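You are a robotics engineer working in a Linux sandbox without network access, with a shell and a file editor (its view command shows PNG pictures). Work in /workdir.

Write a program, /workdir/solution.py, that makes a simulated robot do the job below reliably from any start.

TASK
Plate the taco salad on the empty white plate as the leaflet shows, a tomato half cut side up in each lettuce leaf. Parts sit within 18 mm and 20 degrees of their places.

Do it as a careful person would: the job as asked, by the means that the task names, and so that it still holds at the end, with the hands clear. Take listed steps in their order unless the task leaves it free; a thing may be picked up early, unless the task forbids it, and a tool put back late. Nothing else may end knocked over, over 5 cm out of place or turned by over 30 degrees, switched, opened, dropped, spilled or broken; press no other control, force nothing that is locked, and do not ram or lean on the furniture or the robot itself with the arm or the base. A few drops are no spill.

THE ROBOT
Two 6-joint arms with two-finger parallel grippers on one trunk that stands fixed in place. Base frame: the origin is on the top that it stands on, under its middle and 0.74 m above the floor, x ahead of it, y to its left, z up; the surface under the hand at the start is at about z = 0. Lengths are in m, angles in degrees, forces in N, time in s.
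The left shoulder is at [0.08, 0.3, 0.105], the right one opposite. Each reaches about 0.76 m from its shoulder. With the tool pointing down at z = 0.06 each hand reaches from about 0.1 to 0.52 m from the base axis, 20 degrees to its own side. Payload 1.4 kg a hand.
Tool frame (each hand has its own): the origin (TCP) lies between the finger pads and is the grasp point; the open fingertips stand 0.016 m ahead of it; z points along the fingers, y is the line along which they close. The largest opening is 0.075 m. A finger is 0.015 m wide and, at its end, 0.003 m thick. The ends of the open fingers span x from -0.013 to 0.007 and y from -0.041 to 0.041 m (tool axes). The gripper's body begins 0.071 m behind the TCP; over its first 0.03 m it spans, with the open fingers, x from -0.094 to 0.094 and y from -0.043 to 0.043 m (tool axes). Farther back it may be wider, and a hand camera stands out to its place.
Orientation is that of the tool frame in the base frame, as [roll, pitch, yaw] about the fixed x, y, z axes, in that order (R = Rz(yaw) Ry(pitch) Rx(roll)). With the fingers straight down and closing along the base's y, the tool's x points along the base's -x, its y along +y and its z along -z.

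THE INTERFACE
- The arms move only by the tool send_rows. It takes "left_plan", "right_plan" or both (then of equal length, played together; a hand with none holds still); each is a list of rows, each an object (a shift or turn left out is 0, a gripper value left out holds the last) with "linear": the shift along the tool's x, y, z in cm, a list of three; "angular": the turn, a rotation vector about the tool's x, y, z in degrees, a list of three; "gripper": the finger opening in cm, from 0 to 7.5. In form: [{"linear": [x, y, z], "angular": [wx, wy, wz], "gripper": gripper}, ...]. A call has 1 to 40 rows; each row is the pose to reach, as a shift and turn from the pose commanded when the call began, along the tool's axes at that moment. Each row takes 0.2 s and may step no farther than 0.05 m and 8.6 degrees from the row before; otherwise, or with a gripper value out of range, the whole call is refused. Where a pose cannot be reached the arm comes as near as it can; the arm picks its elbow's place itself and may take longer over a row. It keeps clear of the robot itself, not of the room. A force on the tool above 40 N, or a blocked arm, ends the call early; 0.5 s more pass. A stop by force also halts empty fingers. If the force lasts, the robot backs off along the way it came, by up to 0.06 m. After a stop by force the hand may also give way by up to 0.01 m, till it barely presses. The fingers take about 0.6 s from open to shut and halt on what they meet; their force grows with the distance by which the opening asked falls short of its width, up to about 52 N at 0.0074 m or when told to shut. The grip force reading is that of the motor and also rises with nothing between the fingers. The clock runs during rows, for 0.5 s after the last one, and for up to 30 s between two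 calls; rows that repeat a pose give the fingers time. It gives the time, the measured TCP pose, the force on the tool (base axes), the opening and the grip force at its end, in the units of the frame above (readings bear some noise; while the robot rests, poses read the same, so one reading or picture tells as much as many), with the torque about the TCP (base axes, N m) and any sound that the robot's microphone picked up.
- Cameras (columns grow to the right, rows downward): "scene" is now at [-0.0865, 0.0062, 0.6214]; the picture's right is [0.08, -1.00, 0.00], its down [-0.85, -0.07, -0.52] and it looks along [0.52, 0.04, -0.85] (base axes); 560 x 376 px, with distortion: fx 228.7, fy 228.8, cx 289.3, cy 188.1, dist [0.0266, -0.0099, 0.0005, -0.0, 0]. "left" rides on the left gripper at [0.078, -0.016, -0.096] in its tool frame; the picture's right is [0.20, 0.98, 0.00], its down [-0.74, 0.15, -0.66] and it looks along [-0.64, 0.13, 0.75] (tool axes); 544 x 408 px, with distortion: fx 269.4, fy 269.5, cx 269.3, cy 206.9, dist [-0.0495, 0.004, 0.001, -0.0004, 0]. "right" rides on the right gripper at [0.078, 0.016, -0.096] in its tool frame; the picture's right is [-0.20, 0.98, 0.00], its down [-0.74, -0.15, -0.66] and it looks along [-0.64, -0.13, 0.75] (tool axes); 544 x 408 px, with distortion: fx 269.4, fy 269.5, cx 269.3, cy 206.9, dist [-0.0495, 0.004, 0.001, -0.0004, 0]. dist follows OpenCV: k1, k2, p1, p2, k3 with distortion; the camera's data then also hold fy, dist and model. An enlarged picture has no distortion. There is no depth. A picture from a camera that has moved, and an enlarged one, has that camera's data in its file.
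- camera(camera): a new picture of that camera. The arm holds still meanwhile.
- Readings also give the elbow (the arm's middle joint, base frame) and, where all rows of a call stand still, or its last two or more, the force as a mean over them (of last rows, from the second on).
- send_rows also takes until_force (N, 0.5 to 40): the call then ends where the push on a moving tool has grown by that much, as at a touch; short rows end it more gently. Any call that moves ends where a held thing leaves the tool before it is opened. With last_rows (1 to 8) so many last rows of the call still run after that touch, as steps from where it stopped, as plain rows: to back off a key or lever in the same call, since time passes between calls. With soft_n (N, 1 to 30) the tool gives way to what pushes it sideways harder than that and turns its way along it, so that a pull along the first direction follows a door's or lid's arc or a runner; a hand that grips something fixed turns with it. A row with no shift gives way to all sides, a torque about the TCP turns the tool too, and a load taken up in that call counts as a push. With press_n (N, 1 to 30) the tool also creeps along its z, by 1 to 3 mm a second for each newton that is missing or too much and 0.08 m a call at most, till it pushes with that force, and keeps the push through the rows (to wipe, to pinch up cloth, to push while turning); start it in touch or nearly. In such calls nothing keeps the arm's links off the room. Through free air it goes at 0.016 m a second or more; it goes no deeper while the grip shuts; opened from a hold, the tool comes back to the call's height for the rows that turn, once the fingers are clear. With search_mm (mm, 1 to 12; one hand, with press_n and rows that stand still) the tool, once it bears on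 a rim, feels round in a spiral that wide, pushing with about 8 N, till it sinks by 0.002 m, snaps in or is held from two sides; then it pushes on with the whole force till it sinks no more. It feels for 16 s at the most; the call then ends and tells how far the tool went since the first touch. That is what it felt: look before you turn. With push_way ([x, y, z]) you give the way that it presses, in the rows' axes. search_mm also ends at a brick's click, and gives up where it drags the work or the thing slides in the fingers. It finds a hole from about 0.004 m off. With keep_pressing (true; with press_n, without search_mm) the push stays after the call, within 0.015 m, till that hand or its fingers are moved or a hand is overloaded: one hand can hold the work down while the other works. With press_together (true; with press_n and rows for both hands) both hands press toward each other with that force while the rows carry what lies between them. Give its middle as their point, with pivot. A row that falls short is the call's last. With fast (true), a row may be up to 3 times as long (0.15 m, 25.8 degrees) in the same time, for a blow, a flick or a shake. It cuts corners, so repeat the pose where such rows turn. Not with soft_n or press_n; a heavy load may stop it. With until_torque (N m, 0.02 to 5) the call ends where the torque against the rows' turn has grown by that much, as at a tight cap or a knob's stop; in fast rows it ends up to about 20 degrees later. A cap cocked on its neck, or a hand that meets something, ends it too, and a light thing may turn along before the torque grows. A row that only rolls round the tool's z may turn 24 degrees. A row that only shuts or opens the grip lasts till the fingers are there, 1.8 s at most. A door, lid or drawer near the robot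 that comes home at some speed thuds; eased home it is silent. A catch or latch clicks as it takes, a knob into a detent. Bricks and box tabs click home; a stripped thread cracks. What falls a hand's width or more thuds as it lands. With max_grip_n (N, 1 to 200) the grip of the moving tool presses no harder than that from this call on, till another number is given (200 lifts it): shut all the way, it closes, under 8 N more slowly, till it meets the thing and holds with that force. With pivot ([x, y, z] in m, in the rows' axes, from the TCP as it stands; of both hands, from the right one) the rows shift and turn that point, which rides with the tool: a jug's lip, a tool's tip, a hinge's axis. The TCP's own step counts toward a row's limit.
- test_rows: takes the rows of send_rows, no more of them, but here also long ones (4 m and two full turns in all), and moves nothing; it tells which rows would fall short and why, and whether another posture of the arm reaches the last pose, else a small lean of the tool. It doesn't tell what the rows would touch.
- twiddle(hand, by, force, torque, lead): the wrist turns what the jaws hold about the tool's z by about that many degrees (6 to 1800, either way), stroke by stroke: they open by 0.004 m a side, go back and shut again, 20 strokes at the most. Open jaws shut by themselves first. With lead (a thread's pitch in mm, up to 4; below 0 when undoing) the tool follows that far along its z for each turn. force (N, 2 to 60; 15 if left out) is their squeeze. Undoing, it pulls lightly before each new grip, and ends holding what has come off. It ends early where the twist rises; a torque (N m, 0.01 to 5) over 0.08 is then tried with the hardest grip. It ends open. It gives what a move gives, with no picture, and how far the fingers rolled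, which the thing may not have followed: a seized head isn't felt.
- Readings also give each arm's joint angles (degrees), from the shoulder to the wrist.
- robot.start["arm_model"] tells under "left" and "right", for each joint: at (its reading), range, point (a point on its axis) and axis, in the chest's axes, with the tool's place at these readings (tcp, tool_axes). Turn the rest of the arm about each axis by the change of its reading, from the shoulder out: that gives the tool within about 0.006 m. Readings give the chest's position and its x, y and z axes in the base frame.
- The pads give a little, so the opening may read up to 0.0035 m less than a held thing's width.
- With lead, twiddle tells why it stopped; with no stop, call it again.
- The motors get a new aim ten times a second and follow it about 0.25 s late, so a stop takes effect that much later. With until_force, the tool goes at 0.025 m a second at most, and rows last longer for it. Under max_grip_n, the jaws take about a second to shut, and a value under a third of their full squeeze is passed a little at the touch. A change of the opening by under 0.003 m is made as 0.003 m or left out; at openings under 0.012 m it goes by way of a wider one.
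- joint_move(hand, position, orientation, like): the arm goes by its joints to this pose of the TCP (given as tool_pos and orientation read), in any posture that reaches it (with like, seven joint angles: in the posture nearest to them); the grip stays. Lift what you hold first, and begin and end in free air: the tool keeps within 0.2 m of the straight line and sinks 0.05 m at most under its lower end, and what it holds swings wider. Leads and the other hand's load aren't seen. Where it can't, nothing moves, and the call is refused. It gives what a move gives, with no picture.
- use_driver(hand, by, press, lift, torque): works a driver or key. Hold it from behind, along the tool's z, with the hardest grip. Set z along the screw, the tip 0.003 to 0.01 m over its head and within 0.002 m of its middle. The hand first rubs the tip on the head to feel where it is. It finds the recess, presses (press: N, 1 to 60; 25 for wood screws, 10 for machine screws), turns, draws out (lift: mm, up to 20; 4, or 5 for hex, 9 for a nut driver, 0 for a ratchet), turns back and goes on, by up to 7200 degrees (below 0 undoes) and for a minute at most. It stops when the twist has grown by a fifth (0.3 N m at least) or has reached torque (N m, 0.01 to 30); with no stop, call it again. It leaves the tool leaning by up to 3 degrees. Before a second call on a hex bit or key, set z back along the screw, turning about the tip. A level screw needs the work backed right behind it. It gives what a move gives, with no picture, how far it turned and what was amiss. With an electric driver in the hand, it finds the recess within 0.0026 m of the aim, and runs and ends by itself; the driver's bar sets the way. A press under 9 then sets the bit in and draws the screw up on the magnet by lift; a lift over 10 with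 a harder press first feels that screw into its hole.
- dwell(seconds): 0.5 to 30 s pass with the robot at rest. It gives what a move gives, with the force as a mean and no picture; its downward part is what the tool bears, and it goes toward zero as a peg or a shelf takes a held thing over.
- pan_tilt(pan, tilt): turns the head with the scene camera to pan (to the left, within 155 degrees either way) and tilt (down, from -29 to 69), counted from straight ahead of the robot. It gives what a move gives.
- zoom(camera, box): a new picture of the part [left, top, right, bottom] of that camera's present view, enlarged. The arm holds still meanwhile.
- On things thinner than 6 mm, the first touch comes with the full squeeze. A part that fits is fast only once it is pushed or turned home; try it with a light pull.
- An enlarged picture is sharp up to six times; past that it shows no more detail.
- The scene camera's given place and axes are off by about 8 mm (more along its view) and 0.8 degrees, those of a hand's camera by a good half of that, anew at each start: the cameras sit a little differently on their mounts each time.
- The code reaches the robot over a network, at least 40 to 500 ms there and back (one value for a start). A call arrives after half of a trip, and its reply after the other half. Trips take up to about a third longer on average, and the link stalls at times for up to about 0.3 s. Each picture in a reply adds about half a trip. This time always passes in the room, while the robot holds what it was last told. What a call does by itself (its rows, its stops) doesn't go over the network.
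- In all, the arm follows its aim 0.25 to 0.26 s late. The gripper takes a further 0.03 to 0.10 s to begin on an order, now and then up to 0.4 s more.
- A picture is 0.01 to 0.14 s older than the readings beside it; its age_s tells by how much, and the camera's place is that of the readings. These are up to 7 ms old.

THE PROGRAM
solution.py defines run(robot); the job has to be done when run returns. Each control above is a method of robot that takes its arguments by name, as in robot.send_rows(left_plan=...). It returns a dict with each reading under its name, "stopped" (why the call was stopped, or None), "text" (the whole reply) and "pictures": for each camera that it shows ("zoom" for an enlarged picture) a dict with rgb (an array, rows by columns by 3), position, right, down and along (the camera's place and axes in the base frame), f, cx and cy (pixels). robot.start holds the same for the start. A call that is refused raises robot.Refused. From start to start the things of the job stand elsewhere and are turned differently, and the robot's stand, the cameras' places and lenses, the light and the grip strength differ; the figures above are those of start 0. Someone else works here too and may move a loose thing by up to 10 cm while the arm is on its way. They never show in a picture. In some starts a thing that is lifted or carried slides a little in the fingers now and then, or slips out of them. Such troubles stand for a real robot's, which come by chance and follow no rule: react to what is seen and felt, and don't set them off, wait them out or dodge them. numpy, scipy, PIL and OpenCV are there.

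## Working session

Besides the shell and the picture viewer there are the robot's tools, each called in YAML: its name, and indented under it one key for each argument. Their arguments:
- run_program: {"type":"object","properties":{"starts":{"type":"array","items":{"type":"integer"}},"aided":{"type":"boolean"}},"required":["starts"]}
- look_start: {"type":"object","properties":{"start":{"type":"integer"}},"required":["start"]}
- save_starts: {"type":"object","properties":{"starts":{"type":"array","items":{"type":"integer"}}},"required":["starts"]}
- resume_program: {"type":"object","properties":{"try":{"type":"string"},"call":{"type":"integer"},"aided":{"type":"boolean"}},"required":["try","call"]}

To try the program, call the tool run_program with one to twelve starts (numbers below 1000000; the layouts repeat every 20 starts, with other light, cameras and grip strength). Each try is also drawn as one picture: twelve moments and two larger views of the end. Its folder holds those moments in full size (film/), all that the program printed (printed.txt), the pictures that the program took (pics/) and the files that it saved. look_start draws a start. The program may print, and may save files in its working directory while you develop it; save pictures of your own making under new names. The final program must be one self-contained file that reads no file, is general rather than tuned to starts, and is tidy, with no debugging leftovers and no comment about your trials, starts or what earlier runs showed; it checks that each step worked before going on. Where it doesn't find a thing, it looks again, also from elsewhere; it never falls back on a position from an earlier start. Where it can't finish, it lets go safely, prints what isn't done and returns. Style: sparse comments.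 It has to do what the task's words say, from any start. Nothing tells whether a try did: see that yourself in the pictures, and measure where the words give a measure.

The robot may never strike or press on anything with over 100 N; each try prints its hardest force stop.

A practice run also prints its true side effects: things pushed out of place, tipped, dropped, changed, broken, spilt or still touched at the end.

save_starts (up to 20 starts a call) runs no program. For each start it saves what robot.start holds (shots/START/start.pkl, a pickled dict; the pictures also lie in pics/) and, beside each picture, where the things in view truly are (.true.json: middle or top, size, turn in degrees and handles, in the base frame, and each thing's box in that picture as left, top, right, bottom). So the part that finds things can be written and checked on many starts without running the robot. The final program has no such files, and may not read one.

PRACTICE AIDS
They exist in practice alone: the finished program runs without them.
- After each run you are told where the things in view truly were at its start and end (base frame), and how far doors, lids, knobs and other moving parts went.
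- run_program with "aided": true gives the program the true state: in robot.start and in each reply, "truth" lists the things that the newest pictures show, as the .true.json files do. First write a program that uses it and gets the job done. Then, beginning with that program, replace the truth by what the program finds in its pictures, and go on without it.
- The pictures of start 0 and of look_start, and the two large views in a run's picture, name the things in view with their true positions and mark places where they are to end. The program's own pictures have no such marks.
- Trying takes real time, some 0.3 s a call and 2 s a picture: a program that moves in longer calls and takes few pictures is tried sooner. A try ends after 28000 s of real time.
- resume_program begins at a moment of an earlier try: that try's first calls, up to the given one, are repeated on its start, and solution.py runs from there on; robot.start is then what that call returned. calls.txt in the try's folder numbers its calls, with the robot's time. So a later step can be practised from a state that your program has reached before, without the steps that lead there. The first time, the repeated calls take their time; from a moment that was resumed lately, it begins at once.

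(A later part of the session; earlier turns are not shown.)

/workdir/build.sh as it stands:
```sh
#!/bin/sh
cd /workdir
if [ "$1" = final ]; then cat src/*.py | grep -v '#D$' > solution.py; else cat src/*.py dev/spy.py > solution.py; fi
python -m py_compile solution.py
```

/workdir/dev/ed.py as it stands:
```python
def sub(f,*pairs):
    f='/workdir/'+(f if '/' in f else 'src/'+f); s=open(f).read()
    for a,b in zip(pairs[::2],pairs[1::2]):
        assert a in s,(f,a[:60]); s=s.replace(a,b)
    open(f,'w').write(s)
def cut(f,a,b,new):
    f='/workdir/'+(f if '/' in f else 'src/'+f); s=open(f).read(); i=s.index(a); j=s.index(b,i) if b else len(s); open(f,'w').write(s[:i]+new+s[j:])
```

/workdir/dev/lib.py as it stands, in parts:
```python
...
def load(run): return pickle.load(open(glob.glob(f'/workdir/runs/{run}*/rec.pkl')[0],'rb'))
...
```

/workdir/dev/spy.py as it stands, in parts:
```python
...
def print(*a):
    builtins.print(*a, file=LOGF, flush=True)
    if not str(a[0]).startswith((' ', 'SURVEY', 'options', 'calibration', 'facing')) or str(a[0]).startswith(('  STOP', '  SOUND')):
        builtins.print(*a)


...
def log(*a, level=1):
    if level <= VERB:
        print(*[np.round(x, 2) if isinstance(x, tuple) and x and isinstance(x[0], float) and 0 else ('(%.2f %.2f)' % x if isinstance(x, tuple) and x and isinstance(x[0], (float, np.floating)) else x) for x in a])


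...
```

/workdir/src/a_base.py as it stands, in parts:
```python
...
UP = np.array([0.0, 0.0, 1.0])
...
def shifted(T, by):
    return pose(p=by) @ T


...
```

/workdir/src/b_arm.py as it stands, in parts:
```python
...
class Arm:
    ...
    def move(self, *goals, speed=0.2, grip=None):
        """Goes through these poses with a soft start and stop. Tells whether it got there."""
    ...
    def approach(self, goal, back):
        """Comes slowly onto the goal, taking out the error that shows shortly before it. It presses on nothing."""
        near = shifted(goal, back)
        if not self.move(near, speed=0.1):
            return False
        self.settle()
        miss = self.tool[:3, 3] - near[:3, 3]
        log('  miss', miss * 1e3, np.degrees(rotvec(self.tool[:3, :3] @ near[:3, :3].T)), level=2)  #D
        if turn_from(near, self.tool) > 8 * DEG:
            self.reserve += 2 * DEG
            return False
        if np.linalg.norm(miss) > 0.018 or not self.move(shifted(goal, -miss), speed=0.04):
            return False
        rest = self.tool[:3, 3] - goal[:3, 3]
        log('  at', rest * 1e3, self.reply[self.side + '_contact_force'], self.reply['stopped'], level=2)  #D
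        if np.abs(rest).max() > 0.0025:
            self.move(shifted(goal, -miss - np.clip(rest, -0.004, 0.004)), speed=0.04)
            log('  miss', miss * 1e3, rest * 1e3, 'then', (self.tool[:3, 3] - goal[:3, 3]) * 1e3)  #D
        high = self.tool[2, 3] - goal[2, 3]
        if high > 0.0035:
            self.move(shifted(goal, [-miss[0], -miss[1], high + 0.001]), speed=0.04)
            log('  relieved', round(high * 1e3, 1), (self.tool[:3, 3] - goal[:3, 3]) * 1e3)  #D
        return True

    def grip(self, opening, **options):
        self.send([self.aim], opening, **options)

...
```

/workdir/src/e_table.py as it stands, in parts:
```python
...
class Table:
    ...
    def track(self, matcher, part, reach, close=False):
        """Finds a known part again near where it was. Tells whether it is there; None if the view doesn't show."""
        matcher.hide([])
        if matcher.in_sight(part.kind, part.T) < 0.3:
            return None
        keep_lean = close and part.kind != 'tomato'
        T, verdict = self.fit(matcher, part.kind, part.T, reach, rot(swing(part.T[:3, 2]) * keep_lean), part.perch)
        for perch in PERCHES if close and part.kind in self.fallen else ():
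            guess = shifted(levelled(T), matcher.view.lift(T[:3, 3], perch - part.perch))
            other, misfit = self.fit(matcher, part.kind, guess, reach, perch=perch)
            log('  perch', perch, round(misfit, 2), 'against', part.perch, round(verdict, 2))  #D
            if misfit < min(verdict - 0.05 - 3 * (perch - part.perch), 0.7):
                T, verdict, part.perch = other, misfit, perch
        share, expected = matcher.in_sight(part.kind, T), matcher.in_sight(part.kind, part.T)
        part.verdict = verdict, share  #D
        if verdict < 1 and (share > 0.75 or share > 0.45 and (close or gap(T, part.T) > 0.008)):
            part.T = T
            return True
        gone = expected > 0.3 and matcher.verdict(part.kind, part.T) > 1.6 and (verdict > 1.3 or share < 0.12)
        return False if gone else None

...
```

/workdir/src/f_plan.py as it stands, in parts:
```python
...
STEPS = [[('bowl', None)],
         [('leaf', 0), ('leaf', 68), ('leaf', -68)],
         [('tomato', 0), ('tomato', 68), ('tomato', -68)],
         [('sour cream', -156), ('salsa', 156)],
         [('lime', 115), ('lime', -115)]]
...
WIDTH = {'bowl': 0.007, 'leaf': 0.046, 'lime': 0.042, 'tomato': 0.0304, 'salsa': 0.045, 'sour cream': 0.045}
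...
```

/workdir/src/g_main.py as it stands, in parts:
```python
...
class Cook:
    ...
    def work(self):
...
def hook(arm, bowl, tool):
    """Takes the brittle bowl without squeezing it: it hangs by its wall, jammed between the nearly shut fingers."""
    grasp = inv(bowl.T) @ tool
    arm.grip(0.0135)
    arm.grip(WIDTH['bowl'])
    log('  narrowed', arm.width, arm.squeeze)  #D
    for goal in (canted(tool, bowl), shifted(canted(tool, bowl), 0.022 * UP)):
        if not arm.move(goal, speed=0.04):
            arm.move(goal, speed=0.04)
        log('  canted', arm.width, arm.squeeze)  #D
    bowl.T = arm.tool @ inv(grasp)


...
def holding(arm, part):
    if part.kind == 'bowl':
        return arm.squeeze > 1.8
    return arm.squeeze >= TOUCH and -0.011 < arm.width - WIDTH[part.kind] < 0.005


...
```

```bash
cd /workdir; grep -h "  miss.*then" runs/0[5-7]*/log.txt | python -c "
import sys,re,numpy as np
R=[]
for l in sys.stdin:
    v=[np.array(x.split(),float) for x in re.findall(r'\[([^\]]*)\]',l)]
    R.append(np.r_[v[0],v[1],v[2]])
R=np.array(R)
lat=np.hypot(R[:,3],R[:,4]); 
print(len(R)); print('lateral', np.sort(lat)[-15:]); print('z',np.sort(R[:,5])[-15:]); print('miss',np.sort(np.linalg.norm(R[:,:3],axis=1))[-15:])
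"; cat runs/073_start54/log.txt | head -60
```

```text
123
lateral [ 3.2984845   3.36005952  3.36154726  3.39558537  3.53553391  3.5383612
  3.6138622   3.63455637  3.93192065  4.15932687  4.30464865  9.51892851
 10.42353107 19.6468827  25.18590876]
z [ 5.2  5.3  5.3  5.4  5.7  5.9  6.5  7.4  8.   8.5  9.2  9.3 17.6 19.2
 23.5]
miss [ 6.54064217  6.77421582  6.82348884  7.65375725  7.83390069  8.34865259
  8.37675355  9.5822753   9.79234395 10.01099396 10.10643359 10.11632344
 11.24322018 11.51086443 11.68588893]
SURVEY 34 10 ['sour cream'] worst bowl 0.73 
options [(5.3, None, 'l', False), (1002.0, None, 'r', False)]
  perch 0.0 0.59 against 0.018 0.63
  perch 0.018 0.59 against 0.0 0.59
  perch 0.034 0.52 against 0.0 0.59
  hover bowl True (0.59 0.85) shift [ -9.8  -0.8 -16.8] z 4.6 tilt 0 | err [ 10.9   1.6 -32.4] yaw -0 ttilt 0 z 0.064
  miss [1.2 1.7 9.9] [22.8 10.7 19.2] then [-0.5 -4.9 -3.8]
  narrowed 0.0083 32.1
  canted 0.0078 30.1
  canted 0.0078 29.4
  shut True 0.0078 29.4 tilt 28 opening 29 elbow 64
  in hand 0.85 [-6.7  3.4 -2.7] [-4.4  1.4 -0.7] 0.0071 26.5 | err [-4.6  6.2  0.7] yaw -28 ttilt 3 z 0.069
  rim [33, 33] 34 [-0.9 -1.  -1.9]
  set down 2.3 tilt 33 lean 0 off [ 0. -0.  0.] elbow 129
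  rim [75, 75] 81 [ 0.2 -2.   0.3]
  put (0.45 1.00) [ 5.4 -0.8 -2.3] yaw 28 tilt 0 | err [-2.5  3.5 -3.3] yaw -1 ttilt 4 z 0.034
SURVEY 71 11  worst bowl 0.62 bow14/6
options [(2.5, None, 'l', False), (3.5, None, 'r', False)]
  hover bowl True (0.40 1.00) shift [ 1.2  0.  -3.4] z 2.1 tilt 0 | err [-3.6  3.1 -4.9] yaw -1 ttilt 4 z 0.034
  narrowed 0.0064 0.1
  canted 0.0069 2.3
  canted 0.0071 3.6
  shut True 0.0071 3.6 tilt 26 opening 29 elbow 129
  in hand 0.58 [-3.1  9.9 -0.3] [-7.5 -0.9 -2.5] 0.0071 3.4 | err [-3.   6.5 -4. ] yaw -1 ttilt 4 z 0.066
  rim [48, 48] 48 [1.3 0.4 1.5]
  set down 2.5 tilt 34 lean 0 off [0. 0. 0.] elbow 116
  rim [77, 77] 80 [ 0.  -1.3  0.3]
  put (0.43 1.00) [ 1.4 -0.1 -1.7] yaw 1 tilt 0 | err [-1.5  4.2 -2.7] yaw -0 ttilt 4 z 0.034
SURVEY 102 11  worst lime 0.6 bow1/6
FINAL tries {('bowl', None): 2.0} cpu 33
SCORE bow6/0t4
```

```bash
cd /workdir; grep -h "narrowed" runs/0[5-7]*/log.txt | awk '{print $3}' | sort -n | tr '\n' ' '; echo; grep -h "canted" runs/0[5-7]*/log.txt | awk '{print $3}' | sort -n | tail -20| tr '\n' ' '; echo; cat runs/073_start54/calls.txt | cut -c1-150 | sed -n 125,150p; cat dev/mkresume.py; cat /tmp/probe.py
```

```text
0.0 0.0 0.0 0.1 0.1 0.1 0.1 0.1 0.2 0.4 0.5 0.6 0.6 0.8 0.8 0.9 1.0 1.0 1.1 1.4 2.0 2.0 2.1 2.1 2.2 2.2 2.2 2.3 2.3 2.3 2.6 2.6 2.6 2.6 2.7 3.1 3.1 3.3 3.5 3.6 3.8 3.9 5.6 5.9 23.9 32.1 
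4.0 4.0 4.0 4.2 4.2 4.3 4.3 4.3 4.4 4.5 4.5 4.5 4.6 4.7 4.7 4.8 5.2 5.5 29.4 30.1 
125 196.0 s dwell
126 196.2 s zoom
127 199.9 s send_rows
128 201.2 s send_rows
129 202.5 s dwell
130 204.4 s send_rows
131 205.9 s send_rows
132 207.1 s send_rows
133 208.7 s send_rows
134 210.5 s send_rows
135 212.2 s send_rows
136 215.4 s send_rows
137 216.6 s dwell
138 216.9 s camera
139 218.7 s send_rows
140 220.2 s send_rows
141 221.5 s dwell
142 223.0 s send_rows
143 224.2 s send_rows
144 225.1 s send_rows
145 227.1 s send_rows
146 228.4 s send_rows
147 229.7 s dwell
148 229.9 s camera
149 234.8 s send_rows
150 235.0 s camera
"""usage: mkresume.py RUN probe.py [prefix] -> solution.py that restores RUN's calibration and calls probe(cook)"""
import pickle,glob,sys,base64,zlib,os
os.system('/workdir/build.sh')
d=glob.glob(f'/workdir/runs/{sys.argv[1]}')[0]
st,calls,parts,seat,white,leaflet,facing,arms=pickle.load(open(d+'/calls.pkl','rb'))
for p in st['pictures'].values(): p['rgb']=p['rgb']*0
blob=base64.b64encode(zlib.compress(pickle.dumps((st,parts[-1][1],seat,white,leaflet,facing,arms))))
src=open('/workdir/solution.py').read()
src+=f'''
BLOB={blob!r}
{sys.argv[3] if len(sys.argv)>3 else ''}
def run(robot):
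    import base64,zlib
    st,plate,seat,white,leaflet,facing,arms=pickle.loads(zlib.decompress(base64.b64decode(BLOB)))
    robot=Spy(robot); robot.start=st
    cook=Cook(robot); atexit.register(final,cook)
    now=robot.dwell(seconds=0.5)
    for a,c in zip(cook.arms,arms):
        a.offsets,a.seat,a.white=c; a.take(now); a.aim=a.read
    t=cook.table; cook.head.seat,cook.head.white,t.leaflet,t.facing,t.plate=seat,white,leaflet,facing,plate
    cook.prepare=lambda:None
    probe(cook)
    final(cook)
'''+open(sys.argv[2]).read()
open('/workdir/solution.py','w').write(src)

def probe(cook):
    cook.table.fallen = {'bowl'}
    del STEPS[1:]
    cook.work()
```

```bash
cd /workdir; cat > solution.py <<'E'
def run(robot):
    def g(w, **k):
        r = robot.send_rows(left_plan=[{'gripper': w}], **k)
        print(w, k, r['left_gripper_width'], r['left_grasp_force'], r['stopped'], r['time'])
    print(robot.start['left_gripper_width'], robot.start['left_grasp_force'])
    g(0.7, max_grip_n=7)
    r = robot.dwell(seconds=1.0)
    print(r['left_gripper_width'], r['left_grasp_force'])
    g(3.0)
E
```

```text
(no output)
```

resume_program:
  try: "073_start54"
  call: 132
  aided: true

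```text
start 54: the program ran to its end; ended at 212 s after 3 calls; force stops 0; side effects: taco shell is still touched; picture: runs/074_start54/film.png
truly, at the start (base frame, m): serving plate middle [0.39, 0.113, 0.012], turned -138.0 degrees; filled tortilla bowl middle [0.66, 0.354, 0.034], turned -158.0 degrees; salsa pot middle [0.406, 0.377, 0.015], turned 48.0 degrees; sour cream pot middle [0.537, 0.289, 0.022], turned -126.0 degrees; lettuce leaf middle [0.169, 0.037, 0.018], turned 164.0 degrees; vine tomato half middle [0.044, -0.144, 0.01], turned -50.0 degrees; lettuce leaf middle [0.194, -0.087, 0.018], turned 135.0 degrees; vine tomato half middle [0.201, -0.277, 0.01], turned -179.0 degrees; lettuce leaf middle [0.296, -0.136, 0.018], turned -23.0 degrees; vine tomato half middle [0.17, -0.134, 0.015], turned -135.0 degrees; lime wedge middle [0.11, -0.117, 0.019], turned -135.0 degrees; lime wedge middle [0.072, -0.078, 0.019], turned -129.0 degrees; prep board middle [0.606, 0.291, 0.004], turned -142.0 degrees; prep board middle [0.18, -0.103, 0.004], turned -135.0 degrees; plating leaflet middle [0.584, -0.093, 0.133], turned -135.0 degrees; checked tea towel middle [0.78, 0.472, 0.024], its own corners [[0.769, 0.411, 0.001], [0.706, 0.57, 0.001], [0.679, 0.478, 0.001], [0.956, 0.386, 0.001]], 17% lying open
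truly, at the end (base frame, m): serving plate middle [0.39, 0.113, 0.012], turned -138.0 degrees; filled tortilla bowl middle [0.57, 0.272, 0.034], turned -114.0 degrees; salsa pot middle [0.406, 0.377, 0.015], turned 48.0 degrees; sour cream pot middle [0.502, 0.245, 0.019], turned -113.0 degrees; lettuce leaf middle [0.169, 0.037, 0.018], turned 164.0 degrees; vine tomato half middle [0.044, -0.144, 0.01], turned -50.0 degrees; lettuce leaf middle [0.194, -0.087, 0.018], turned 135.0 degrees; vine tomato half middle [0.201, -0.277, 0.01], turned -179.0 degrees; lettuce leaf middle [0.296, -0.136, 0.018], turned -23.0 degrees; vine tomato half middle [0.17, -0.134, 0.015], turned -135.0 degrees; lime wedge middle [0.11, -0.117, 0.019], turned -135.0 degrees; lime wedge middle [0.072, -0.078, 0.019], turned -129.0 degrees; prep board middle [0.606, 0.291, 0.004], turned -142.0 degrees; checked tea towel middle [0.78, 0.472, 0.024], its own corners [[0.769, 0.411, 0.001], [0.706, 0.57, 0.001], [0.679, 0.478, 0.001], [0.956, 0.386, 0.001]], 17% lying open; plating leaflet middle [0.584, -0.093, 0.133], turned -135.0 degrees
0.0136 1.9
0.7 {'max_grip_n': 7} 0.0085 22.9 None 208.6
0.0083 21.9
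3.0 {} 0.0304 0.0 None 211.5
```

```bash
cd /workdir/dev; cat > /tmp/x.py <<'E'
import pickle,glob
for d in sorted(glob.glob('/workdir/runs/0[5-7]*/calls.pkl')):
    try: calls=pickle.load(open(d,'rb'))[1]
    except Exception as e: print(d,e); continue
    for i,(n,k,r) in enumerate(calls):
        if n=='send_rows':
            side='left' if 'left_plan' in k else 'right'
            g=k[side+'_plan'][0].get('gripper')
            if g is not None and abs(g-1.35)<1e-6:
                r2=calls[i+1][2]
                print(d.split('/')[3], r[side+'_gripper_width'], r[side+'_grasp_force'],'->', r2[side+'_gripper_width'], r2[side+'_grasp_force'])
E
python /tmp/x.py | awk '{printf "%s %s %s > %s %s | ", $1,$2,$3,$5,$6; if (NR%3==0) print ""}'
```

```text
058_start12 0.0135 0.1 > 0.007 0.0 | Traceback (most recent call last):
  File "/tmp/x.py", line 11, in <module>
    print(d.split('/')[3], r[side+'_gripper_width'], r[side+'_grasp_force'],'->', r2[side+'_gripper_width'], r2[side+'_grasp_force'])
                                                                                  ~~^^^^^^^^^^^^^^^^^^^^^^^
KeyError: 'left_gripper_width'
```

```bash
cd /workdir/dev; sed -i 's/r2=calls\[i+1\]\[2\]/r2=calls[i+1][2]\n                if side+"_gripper_width" not in r2: continue/' /tmp/x.py;  python /tmp/x.py | awk '{printf "%s %s %s > %s %s | ", $1,$2,$3,$5,$6; if (NR%3==0) print ""}'
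```

```text
058_start12 0.0135 0.1 > 0.007 0.0 | 064_start1 0.0132 0.1 > 0.0074 5.9 | 064_start1 0.0136 0.0 > 0.0074 0.0 | 
064_start10 0.0133 0.2 > 0.0069 3.1 | 064_start10 0.0138 0.0 > 0.0064 0.6 | 064_start10 0.0133 0.7 > 0.0074 3.6 | 
064_start10 0.0131 0.5 > 0.0069 5.6 | 064_start12 0.0132 0.0 > 0.0067 2.3 | 064_start12 0.0138 0.1 > 0.0073 0.0 | 
064_start12 0.0138 0.1 > 0.0067 0.5 | 064_start34 0.0136 0.0 > 0.0072 2.1 | 064_start7 0.0135 0.0 > 0.0072 0.9 | 
069_start2 0.0133 0.1 > 0.0068 2.7 | 069_start2 0.0133 0.1 > 0.0072 2.6 | 069_start40 0.0134 0.1 > 0.0067 0.2 | 
069_start43 0.0137 0.1 > 0.0068 0.1 | 069_start44 0.0131 0.1 > 0.007 3.9 | 069_start44 0.0132 0.1 > 0.007 3.3 | 
069_start45 0.0137 0.0 > 0.0068 0.1 | 069_start48 0.0132 0.0 > 0.0068 2.2 | 069_start49 0.0132 0.1 > 0.0073 2.6 | 
070_start44 0.0131 0.1 > 0.007 3.8 | 070_start44 0.0132 0.0 > 0.0065 0.1 | 070_start46 0.0134 0.8 > 0.0073 3.1 | 
070_start51 0.0133 0.2 > 0.007 2.6 | 070_start53 0.0135 0.2 > 0.007 0.4 | 070_start54 0.0133 0.1 > 0.0074 2.2 | 
070_start55 0.0134 0.0 > 0.0073 2.3 | 070_start56 0.0132 0.3 > 0.0067 2.2 | 070_start56 0.0132 0.0 > 0.0064 2.0 | 
070_start57 0.0137 0.4 > 0.0067 0.8 | 070_start58 0.0134 0.2 > 0.0074 2.1 | 070_start59 0.0133 0.3 > 0.0073 2.3 | 
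070_start59 0.013 0.3 > 0.0066 2.0 | 073_start54 0.0136 1.8 > 0.0083 32.1 | 073_start54 0.0131 0.2 > 0.0064 0.1 | 
```

```bash
cd /workdir/dev; cat > /tmp/e.py <<'E'
from ed import *
sub('b_arm.py', """        if np.abs(rest).max() > 0.0025:
""", """        if np.hypot(*rest[:2]) > 0.007 or rest[2] > 0.012:
            log('  blocked', rest * 1e3)  #D
            self.move(shifted(self.tool, 0.001 * UP - miss), speed=0.04)
            return False
        if np.abs(rest).max() > 0.0025:
""")
sub('g_main.py', """    arm.grip(0.0135)
    arm.grip(WIDTH['bowl'])
""", """    arm.grip(0.0135)
    if arm.squeeze > 1.3:
        log('  not astride', arm.width, arm.squeeze)  #D
        return
    arm.grip(WIDTH['bowl'])
""",
"""        return arm.squeeze > 1.8
""", """        return arm.squeeze > 1.8 and arm.width < 0.011
""")
sub('e_table.py', "if misfit < min(verdict - 0.05 - 3 * (perch - part.perch), 0.7):", "if misfit < min(verdict - 0.03, 0.7):")
E
python /tmp/e.py; cat > /tmp/probe.py <<'E'
def probe(cook):
    cook.table.fallen = {'bowl'}
    del STEPS[1:]
    cook.work()
E
python mkresume.py 070_start54 /tmp/probe.py; ls -la --time-style=full-iso ../runs | tail -24 | awk '{print $7,$9}'
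```

```text
08:43:29.541652625 067_start12
09:56:42.345837907 068_start10
10:38:36.333943942 069_start2
10:40:00.561947495 069_start40
10:39:33.158659788 069_start43
10:40:42.133949248 069_start44
10:42:00.089952536 069_start45
10:30:11.713922658 069_start46
10:43:26.061956163 069_start48
10:40:18.793948264 069_start49
11:33:48.614083649 070_start44
11:37:43.938093574 070_start46
11:31:21.682077451 070_start51
11:38:55.178096579 070_start53
11:37:29.834092979 070_start54
11:33:29.430082840 070_start55
11:34:27.722085298 070_start56
11:33:29.078082825 070_start57
11:33:10.994082062 070_start58
11:31:53.898078810 070_start59
11:52:38.926131323 071_start53
12:07:41.514169393 072_start54
12:12:14.738180917 073_start54
13:07:46.190321432 074_start54Traceback (most recent call last):
  File "/tmp/e.py", line 1, in <module>
    from ed import *
ModuleNotFoundError: No module named 'ed'
```

resume_program:
  try: "070_start54"
  call: 89
  aided: true

```text
start 54: the program ran to its end; ended at 384 s after 177 calls; force stops 0; side effects: none; picture: runs/075_start54/film.png
truly, at the start (base frame, m): serving plate middle [0.39, 0.113, 0.012], turned -138.0 degrees; filled tortilla bowl middle [0.66, 0.354, 0.034], turned -158.0 degrees; salsa pot middle [0.406, 0.377, 0.015], turned 48.0 degrees; sour cream pot middle [0.537, 0.289, 0.022], turned -126.0 degrees; lettuce leaf middle [0.169, 0.037, 0.018], turned 164.0 degrees; vine tomato half middle [0.044, -0.144, 0.01], turned -50.0 degrees; lettuce leaf middle [0.194, -0.087, 0.018], turned 135.0 degrees; vine tomato half middle [0.201, -0.277, 0.01], turned -179.0 degrees; lettuce leaf middle [0.296, -0.136, 0.018], turned -23.0 degrees; vine tomato half middle [0.17, -0.134, 0.015], turned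 -135.0 degrees; lime wedge middle [0.11, -0.117, 0.019], turned -135.0 degrees; lime wedge middle [0.072, -0.078, 0.019], turned -129.0 degrees; prep board middle [0.606, 0.291, 0.004], turned -142.0 degrees; prep board middle [0.18, -0.103, 0.004], turned -135.0 degrees; plating leaflet middle [0.584, -0.093, 0.133], turned -135.0 degrees; checked tea towel middle [0.78, 0.472, 0.024], its own corners [[0.769, 0.411, 0.001], [0.706, 0.57, 0.001], [0.679, 0.478, 0.001], [0.956, 0.386, 0.001]], 17% lying open
truly, at the end (base frame, m): serving plate middle [0.39, 0.113, 0.012], turned -138.0 degrees; filled tortilla bowl middle [0.563, 0.31, 0.047], turned -70.0 degrees; salsa pot middle [0.406, 0.377, 0.015], turned 48.0 degrees; sour cream pot middle [0.512, 0.282, 0.022], turned -110.0 degrees; lettuce leaf middle [0.169, 0.037, 0.018], turned 164.0 degrees; vine tomato half middle [0.044, -0.144, 0.01], turned -50.0 degrees; lettuce leaf middle [0.194, -0.087, 0.018], turned 135.0 degrees; vine tomato half middle [0.201, -0.277, 0.01], turned -179.0 degrees; lettuce leaf middle [0.296, -0.136, 0.018], turned -23.0 degrees; vine tomato half middle [0.17, -0.134, 0.015], turned -135.0 degrees; lime wedge middle [0.11, -0.117, 0.019], turned -135.0 degrees; lime wedge middle [0.072, -0.078, 0.019], turned -129.0 degrees
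the fingers missed the bowl; looking again
FINAL tries {('bowl', None): 5.0} cpu 45
SCORE bow262/65t31
```

```bash
cd /workdir/dev; grep -c "blocked', rest" ../src/b_arm.py; cat ../runs/075_start54/log.txt; PYTHONPATH=/workdir/dev python /tmp/e.py; grep -c "blocked', rest" ../src/b_arm.py; grep -c "not astride" ../src/g_main.py; grep -n "verdict - 0.03" ../src/e_table.py
```

```text
0
SURVEY 34 10 ['sour cream'] worst bowl 0.73 
options [(5.3, None, 'l', False), (1002.0, None, 'r', False)]
  perch 0.0 0.6 against 0.018 0.61
  perch 0.018 0.61 against 0.0 0.6
  perch 0.034 0.52 against 0.0 0.6
  hover bowl True (0.60 0.84) shift [-10.   -1.  -16.1] z 5.2 tilt 0 | err [ 10.7   1.3 -31.8] yaw -0 ttilt 0 z 0.064
  miss [0.8 2.2 9.2] [19.3  7.1 21.4] then [24.3  5.6 19.6]
  relieved 19.6 [ 1.5 -1.6 29.4]
  shut False 0.0292 0.0 tilt 28 opening 29 elbow 64
the fingers missed the bowl; looking again
  lost bowl [561.7 284.3  32.2] (2.06 1.00)
SURVEY 64 10 ['bowl'] worst lime 0.59 
options []
SURVEY 120 10 ['bowl'] worst lime 0.6 
options []
SURVEY 176 10 ['bowl'] worst lime 0.63 
FINAL tries {('bowl', None): 5.0} cpu 45
SCORE bow262/65t31
1
1
131:            if misfit < min(verdict - 0.03, 0.7):
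```

View /workdir/runs/075_start54/film.png

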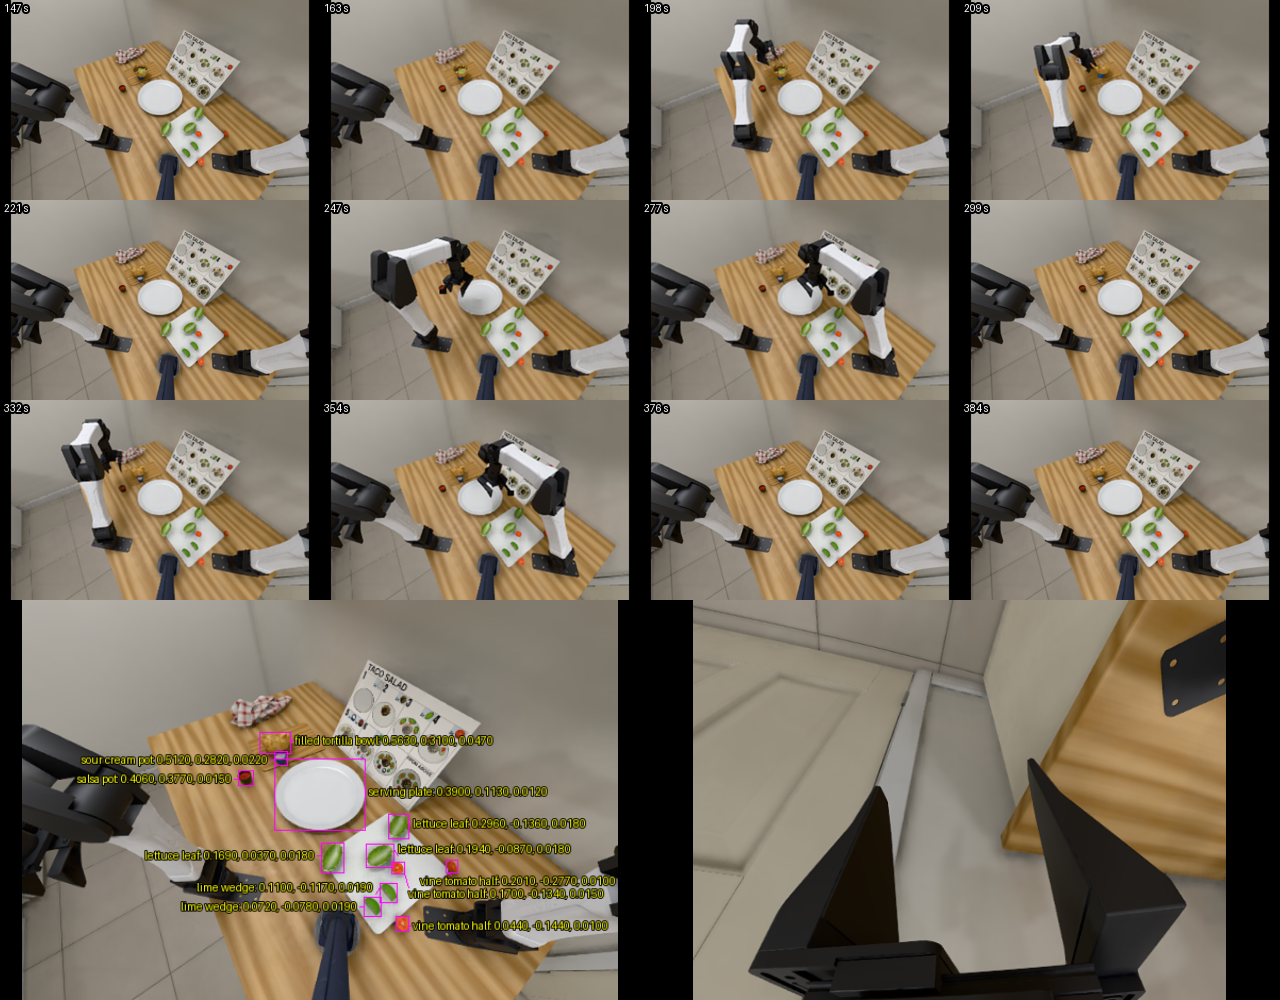

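```bash
cd /workdir/dev; python mkresume.py 070_start54 /tmp/probe.py; grep -c "not astride" ../solution.py
```

```text
1
```

resume_program:
  try: "070_start54"
  call: 89
  aided: true

```text
start 54: the program ran to its end; ended at 245 s after 71 calls; force stops 0; side effects: none; picture: runs/076_start54/film.png
truly, at the start (base frame, m): serving plate middle [0.39, 0.113, 0.012], turned -138.0 degrees; filled tortilla bowl middle [0.66, 0.354, 0.034], turned -158.0 degrees; salsa pot middle [0.406, 0.377, 0.015], turned 48.0 degrees; sour cream pot middle [0.537, 0.289, 0.022], turned -126.0 degrees; lettuce leaf middle [0.169, 0.037, 0.018], turned 164.0 degrees; vine tomato half middle [0.044, -0.144, 0.01], turned -50.0 degrees; lettuce leaf middle [0.194, -0.087, 0.018], turned 135.0 degrees; vine tomato half middle [0.201, -0.277, 0.01], turned -179.0 degrees; lettuce leaf middle [0.296, -0.136, 0.018], turned -23.0 degrees; vine tomato half middle [0.17, -0.134, 0.015], turned -135.0 degrees; lime wedge middle [0.11, -0.117, 0.019], turned -135.0 degrees; lime wedge middle [0.072, -0.078, 0.019], turned -129.0 degrees; prep board middle [0.606, 0.291, 0.004], turned -142.0 degrees; prep board middle [0.18, -0.103, 0.004], turned -135.0 degrees; plating leaflet middle [0.584, -0.093, 0.133], turned -135.0 degrees; checked tea towel middle [0.78, 0.472, 0.024], its own corners [[0.769, 0.411, 0.001], [0.706, 0.57, 0.001], [0.679, 0.478, 0.001], [0.956, 0.386, 0.001]], 17% lying open
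truly, at the end (base frame, m): serving plate middle [0.39, 0.113, 0.012], turned -138.0 degrees; filled tortilla bowl middle [0.393, 0.107, 0.033], turned -136.0 degrees; salsa pot middle [0.406, 0.377, 0.015], turned 48.0 degrees; sour cream pot middle [0.536, 0.288, 0.022], turned -126.0 degrees; lettuce leaf middle [0.169, 0.037, 0.018], turned 164.0 degrees; vine tomato half middle [0.044, -0.144, 0.01], turned -50.0 degrees; lettuce leaf middle [0.194, -0.087, 0.018], turned 135.0 degrees; vine tomato half middle [0.201, -0.277, 0.01], turned -179.0 degrees; lettuce leaf middle [0.296, -0.136, 0.018], turned -23.0 degrees; vine tomato half middle [0.17, -0.134, 0.015], turned -135.0 degrees; lime wedge middle [0.11, -0.117, 0.019], turned -135.0 degrees; lime wedge middle [0.072, -0.078, 0.019], turned -129.0 degrees
  STOP 43 stopped in row 1 (left hand): the held thing left the tool; the commanded pose is now the measured one
FINAL tries {} cpu 38
SCORE bow7/-1
```

```bash
cd /workdir; cat runs/076_start54/log.txt; ./build.sh
```

```text
SURVEY 34 10 ['sour cream'] worst bowl 0.73 
options [(5.3, None, 'l', False), (1002.0, None, 'r', False)]
  perch 0.0 0.6 against 0.018 0.61
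  perch 0.018 0.62 against 0.018 0.61
  perch 0.034 0.53 against 0.018 0.61
  hover bowl True (0.53 0.81) shift [-19.7   0.5  11.3] z 32.6 tilt 0 | err [ 1.   2.8 -4.4] yaw 1 ttilt 0 z 0.064
  STOP 43 stopped in row 1 (left hand): the held thing left the tool; the commanded pose is now the measured one
  SHORT []
  narrowed 0.0071 2.6
  canted 0.0071 2.7
  canted 0.0074 3.8
  shut True 0.0074 3.8 tilt 28 opening 29 elbow 64
  in hand 0.49 [1.8 5.1 1.5] [-4.6 -0.9 -0.5] 0.0076 4.6 | err [-5.6  3.9  4.2] yaw -1 ttilt 4 z 0.057
  rim [33, 32] 33 [-0.4 -0.8 -1.5]
  set down 2.2 tilt 32 lean 0 off [0. 0. 0.] elbow 125
  rim [77, 76] 77 [ 0.6 -1.9  0.6]
  put (0.30 0.97) [ 6.4 -5.   1.8] yaw 1 tilt 0 | err [-0.5 -0.6  1.8] yaw 0 ttilt 0 z 0.033
SURVEY 70 11  worst lime 0.61 bow4/4
FINAL tries {} cpu 38
SCORE bow7/-1
```

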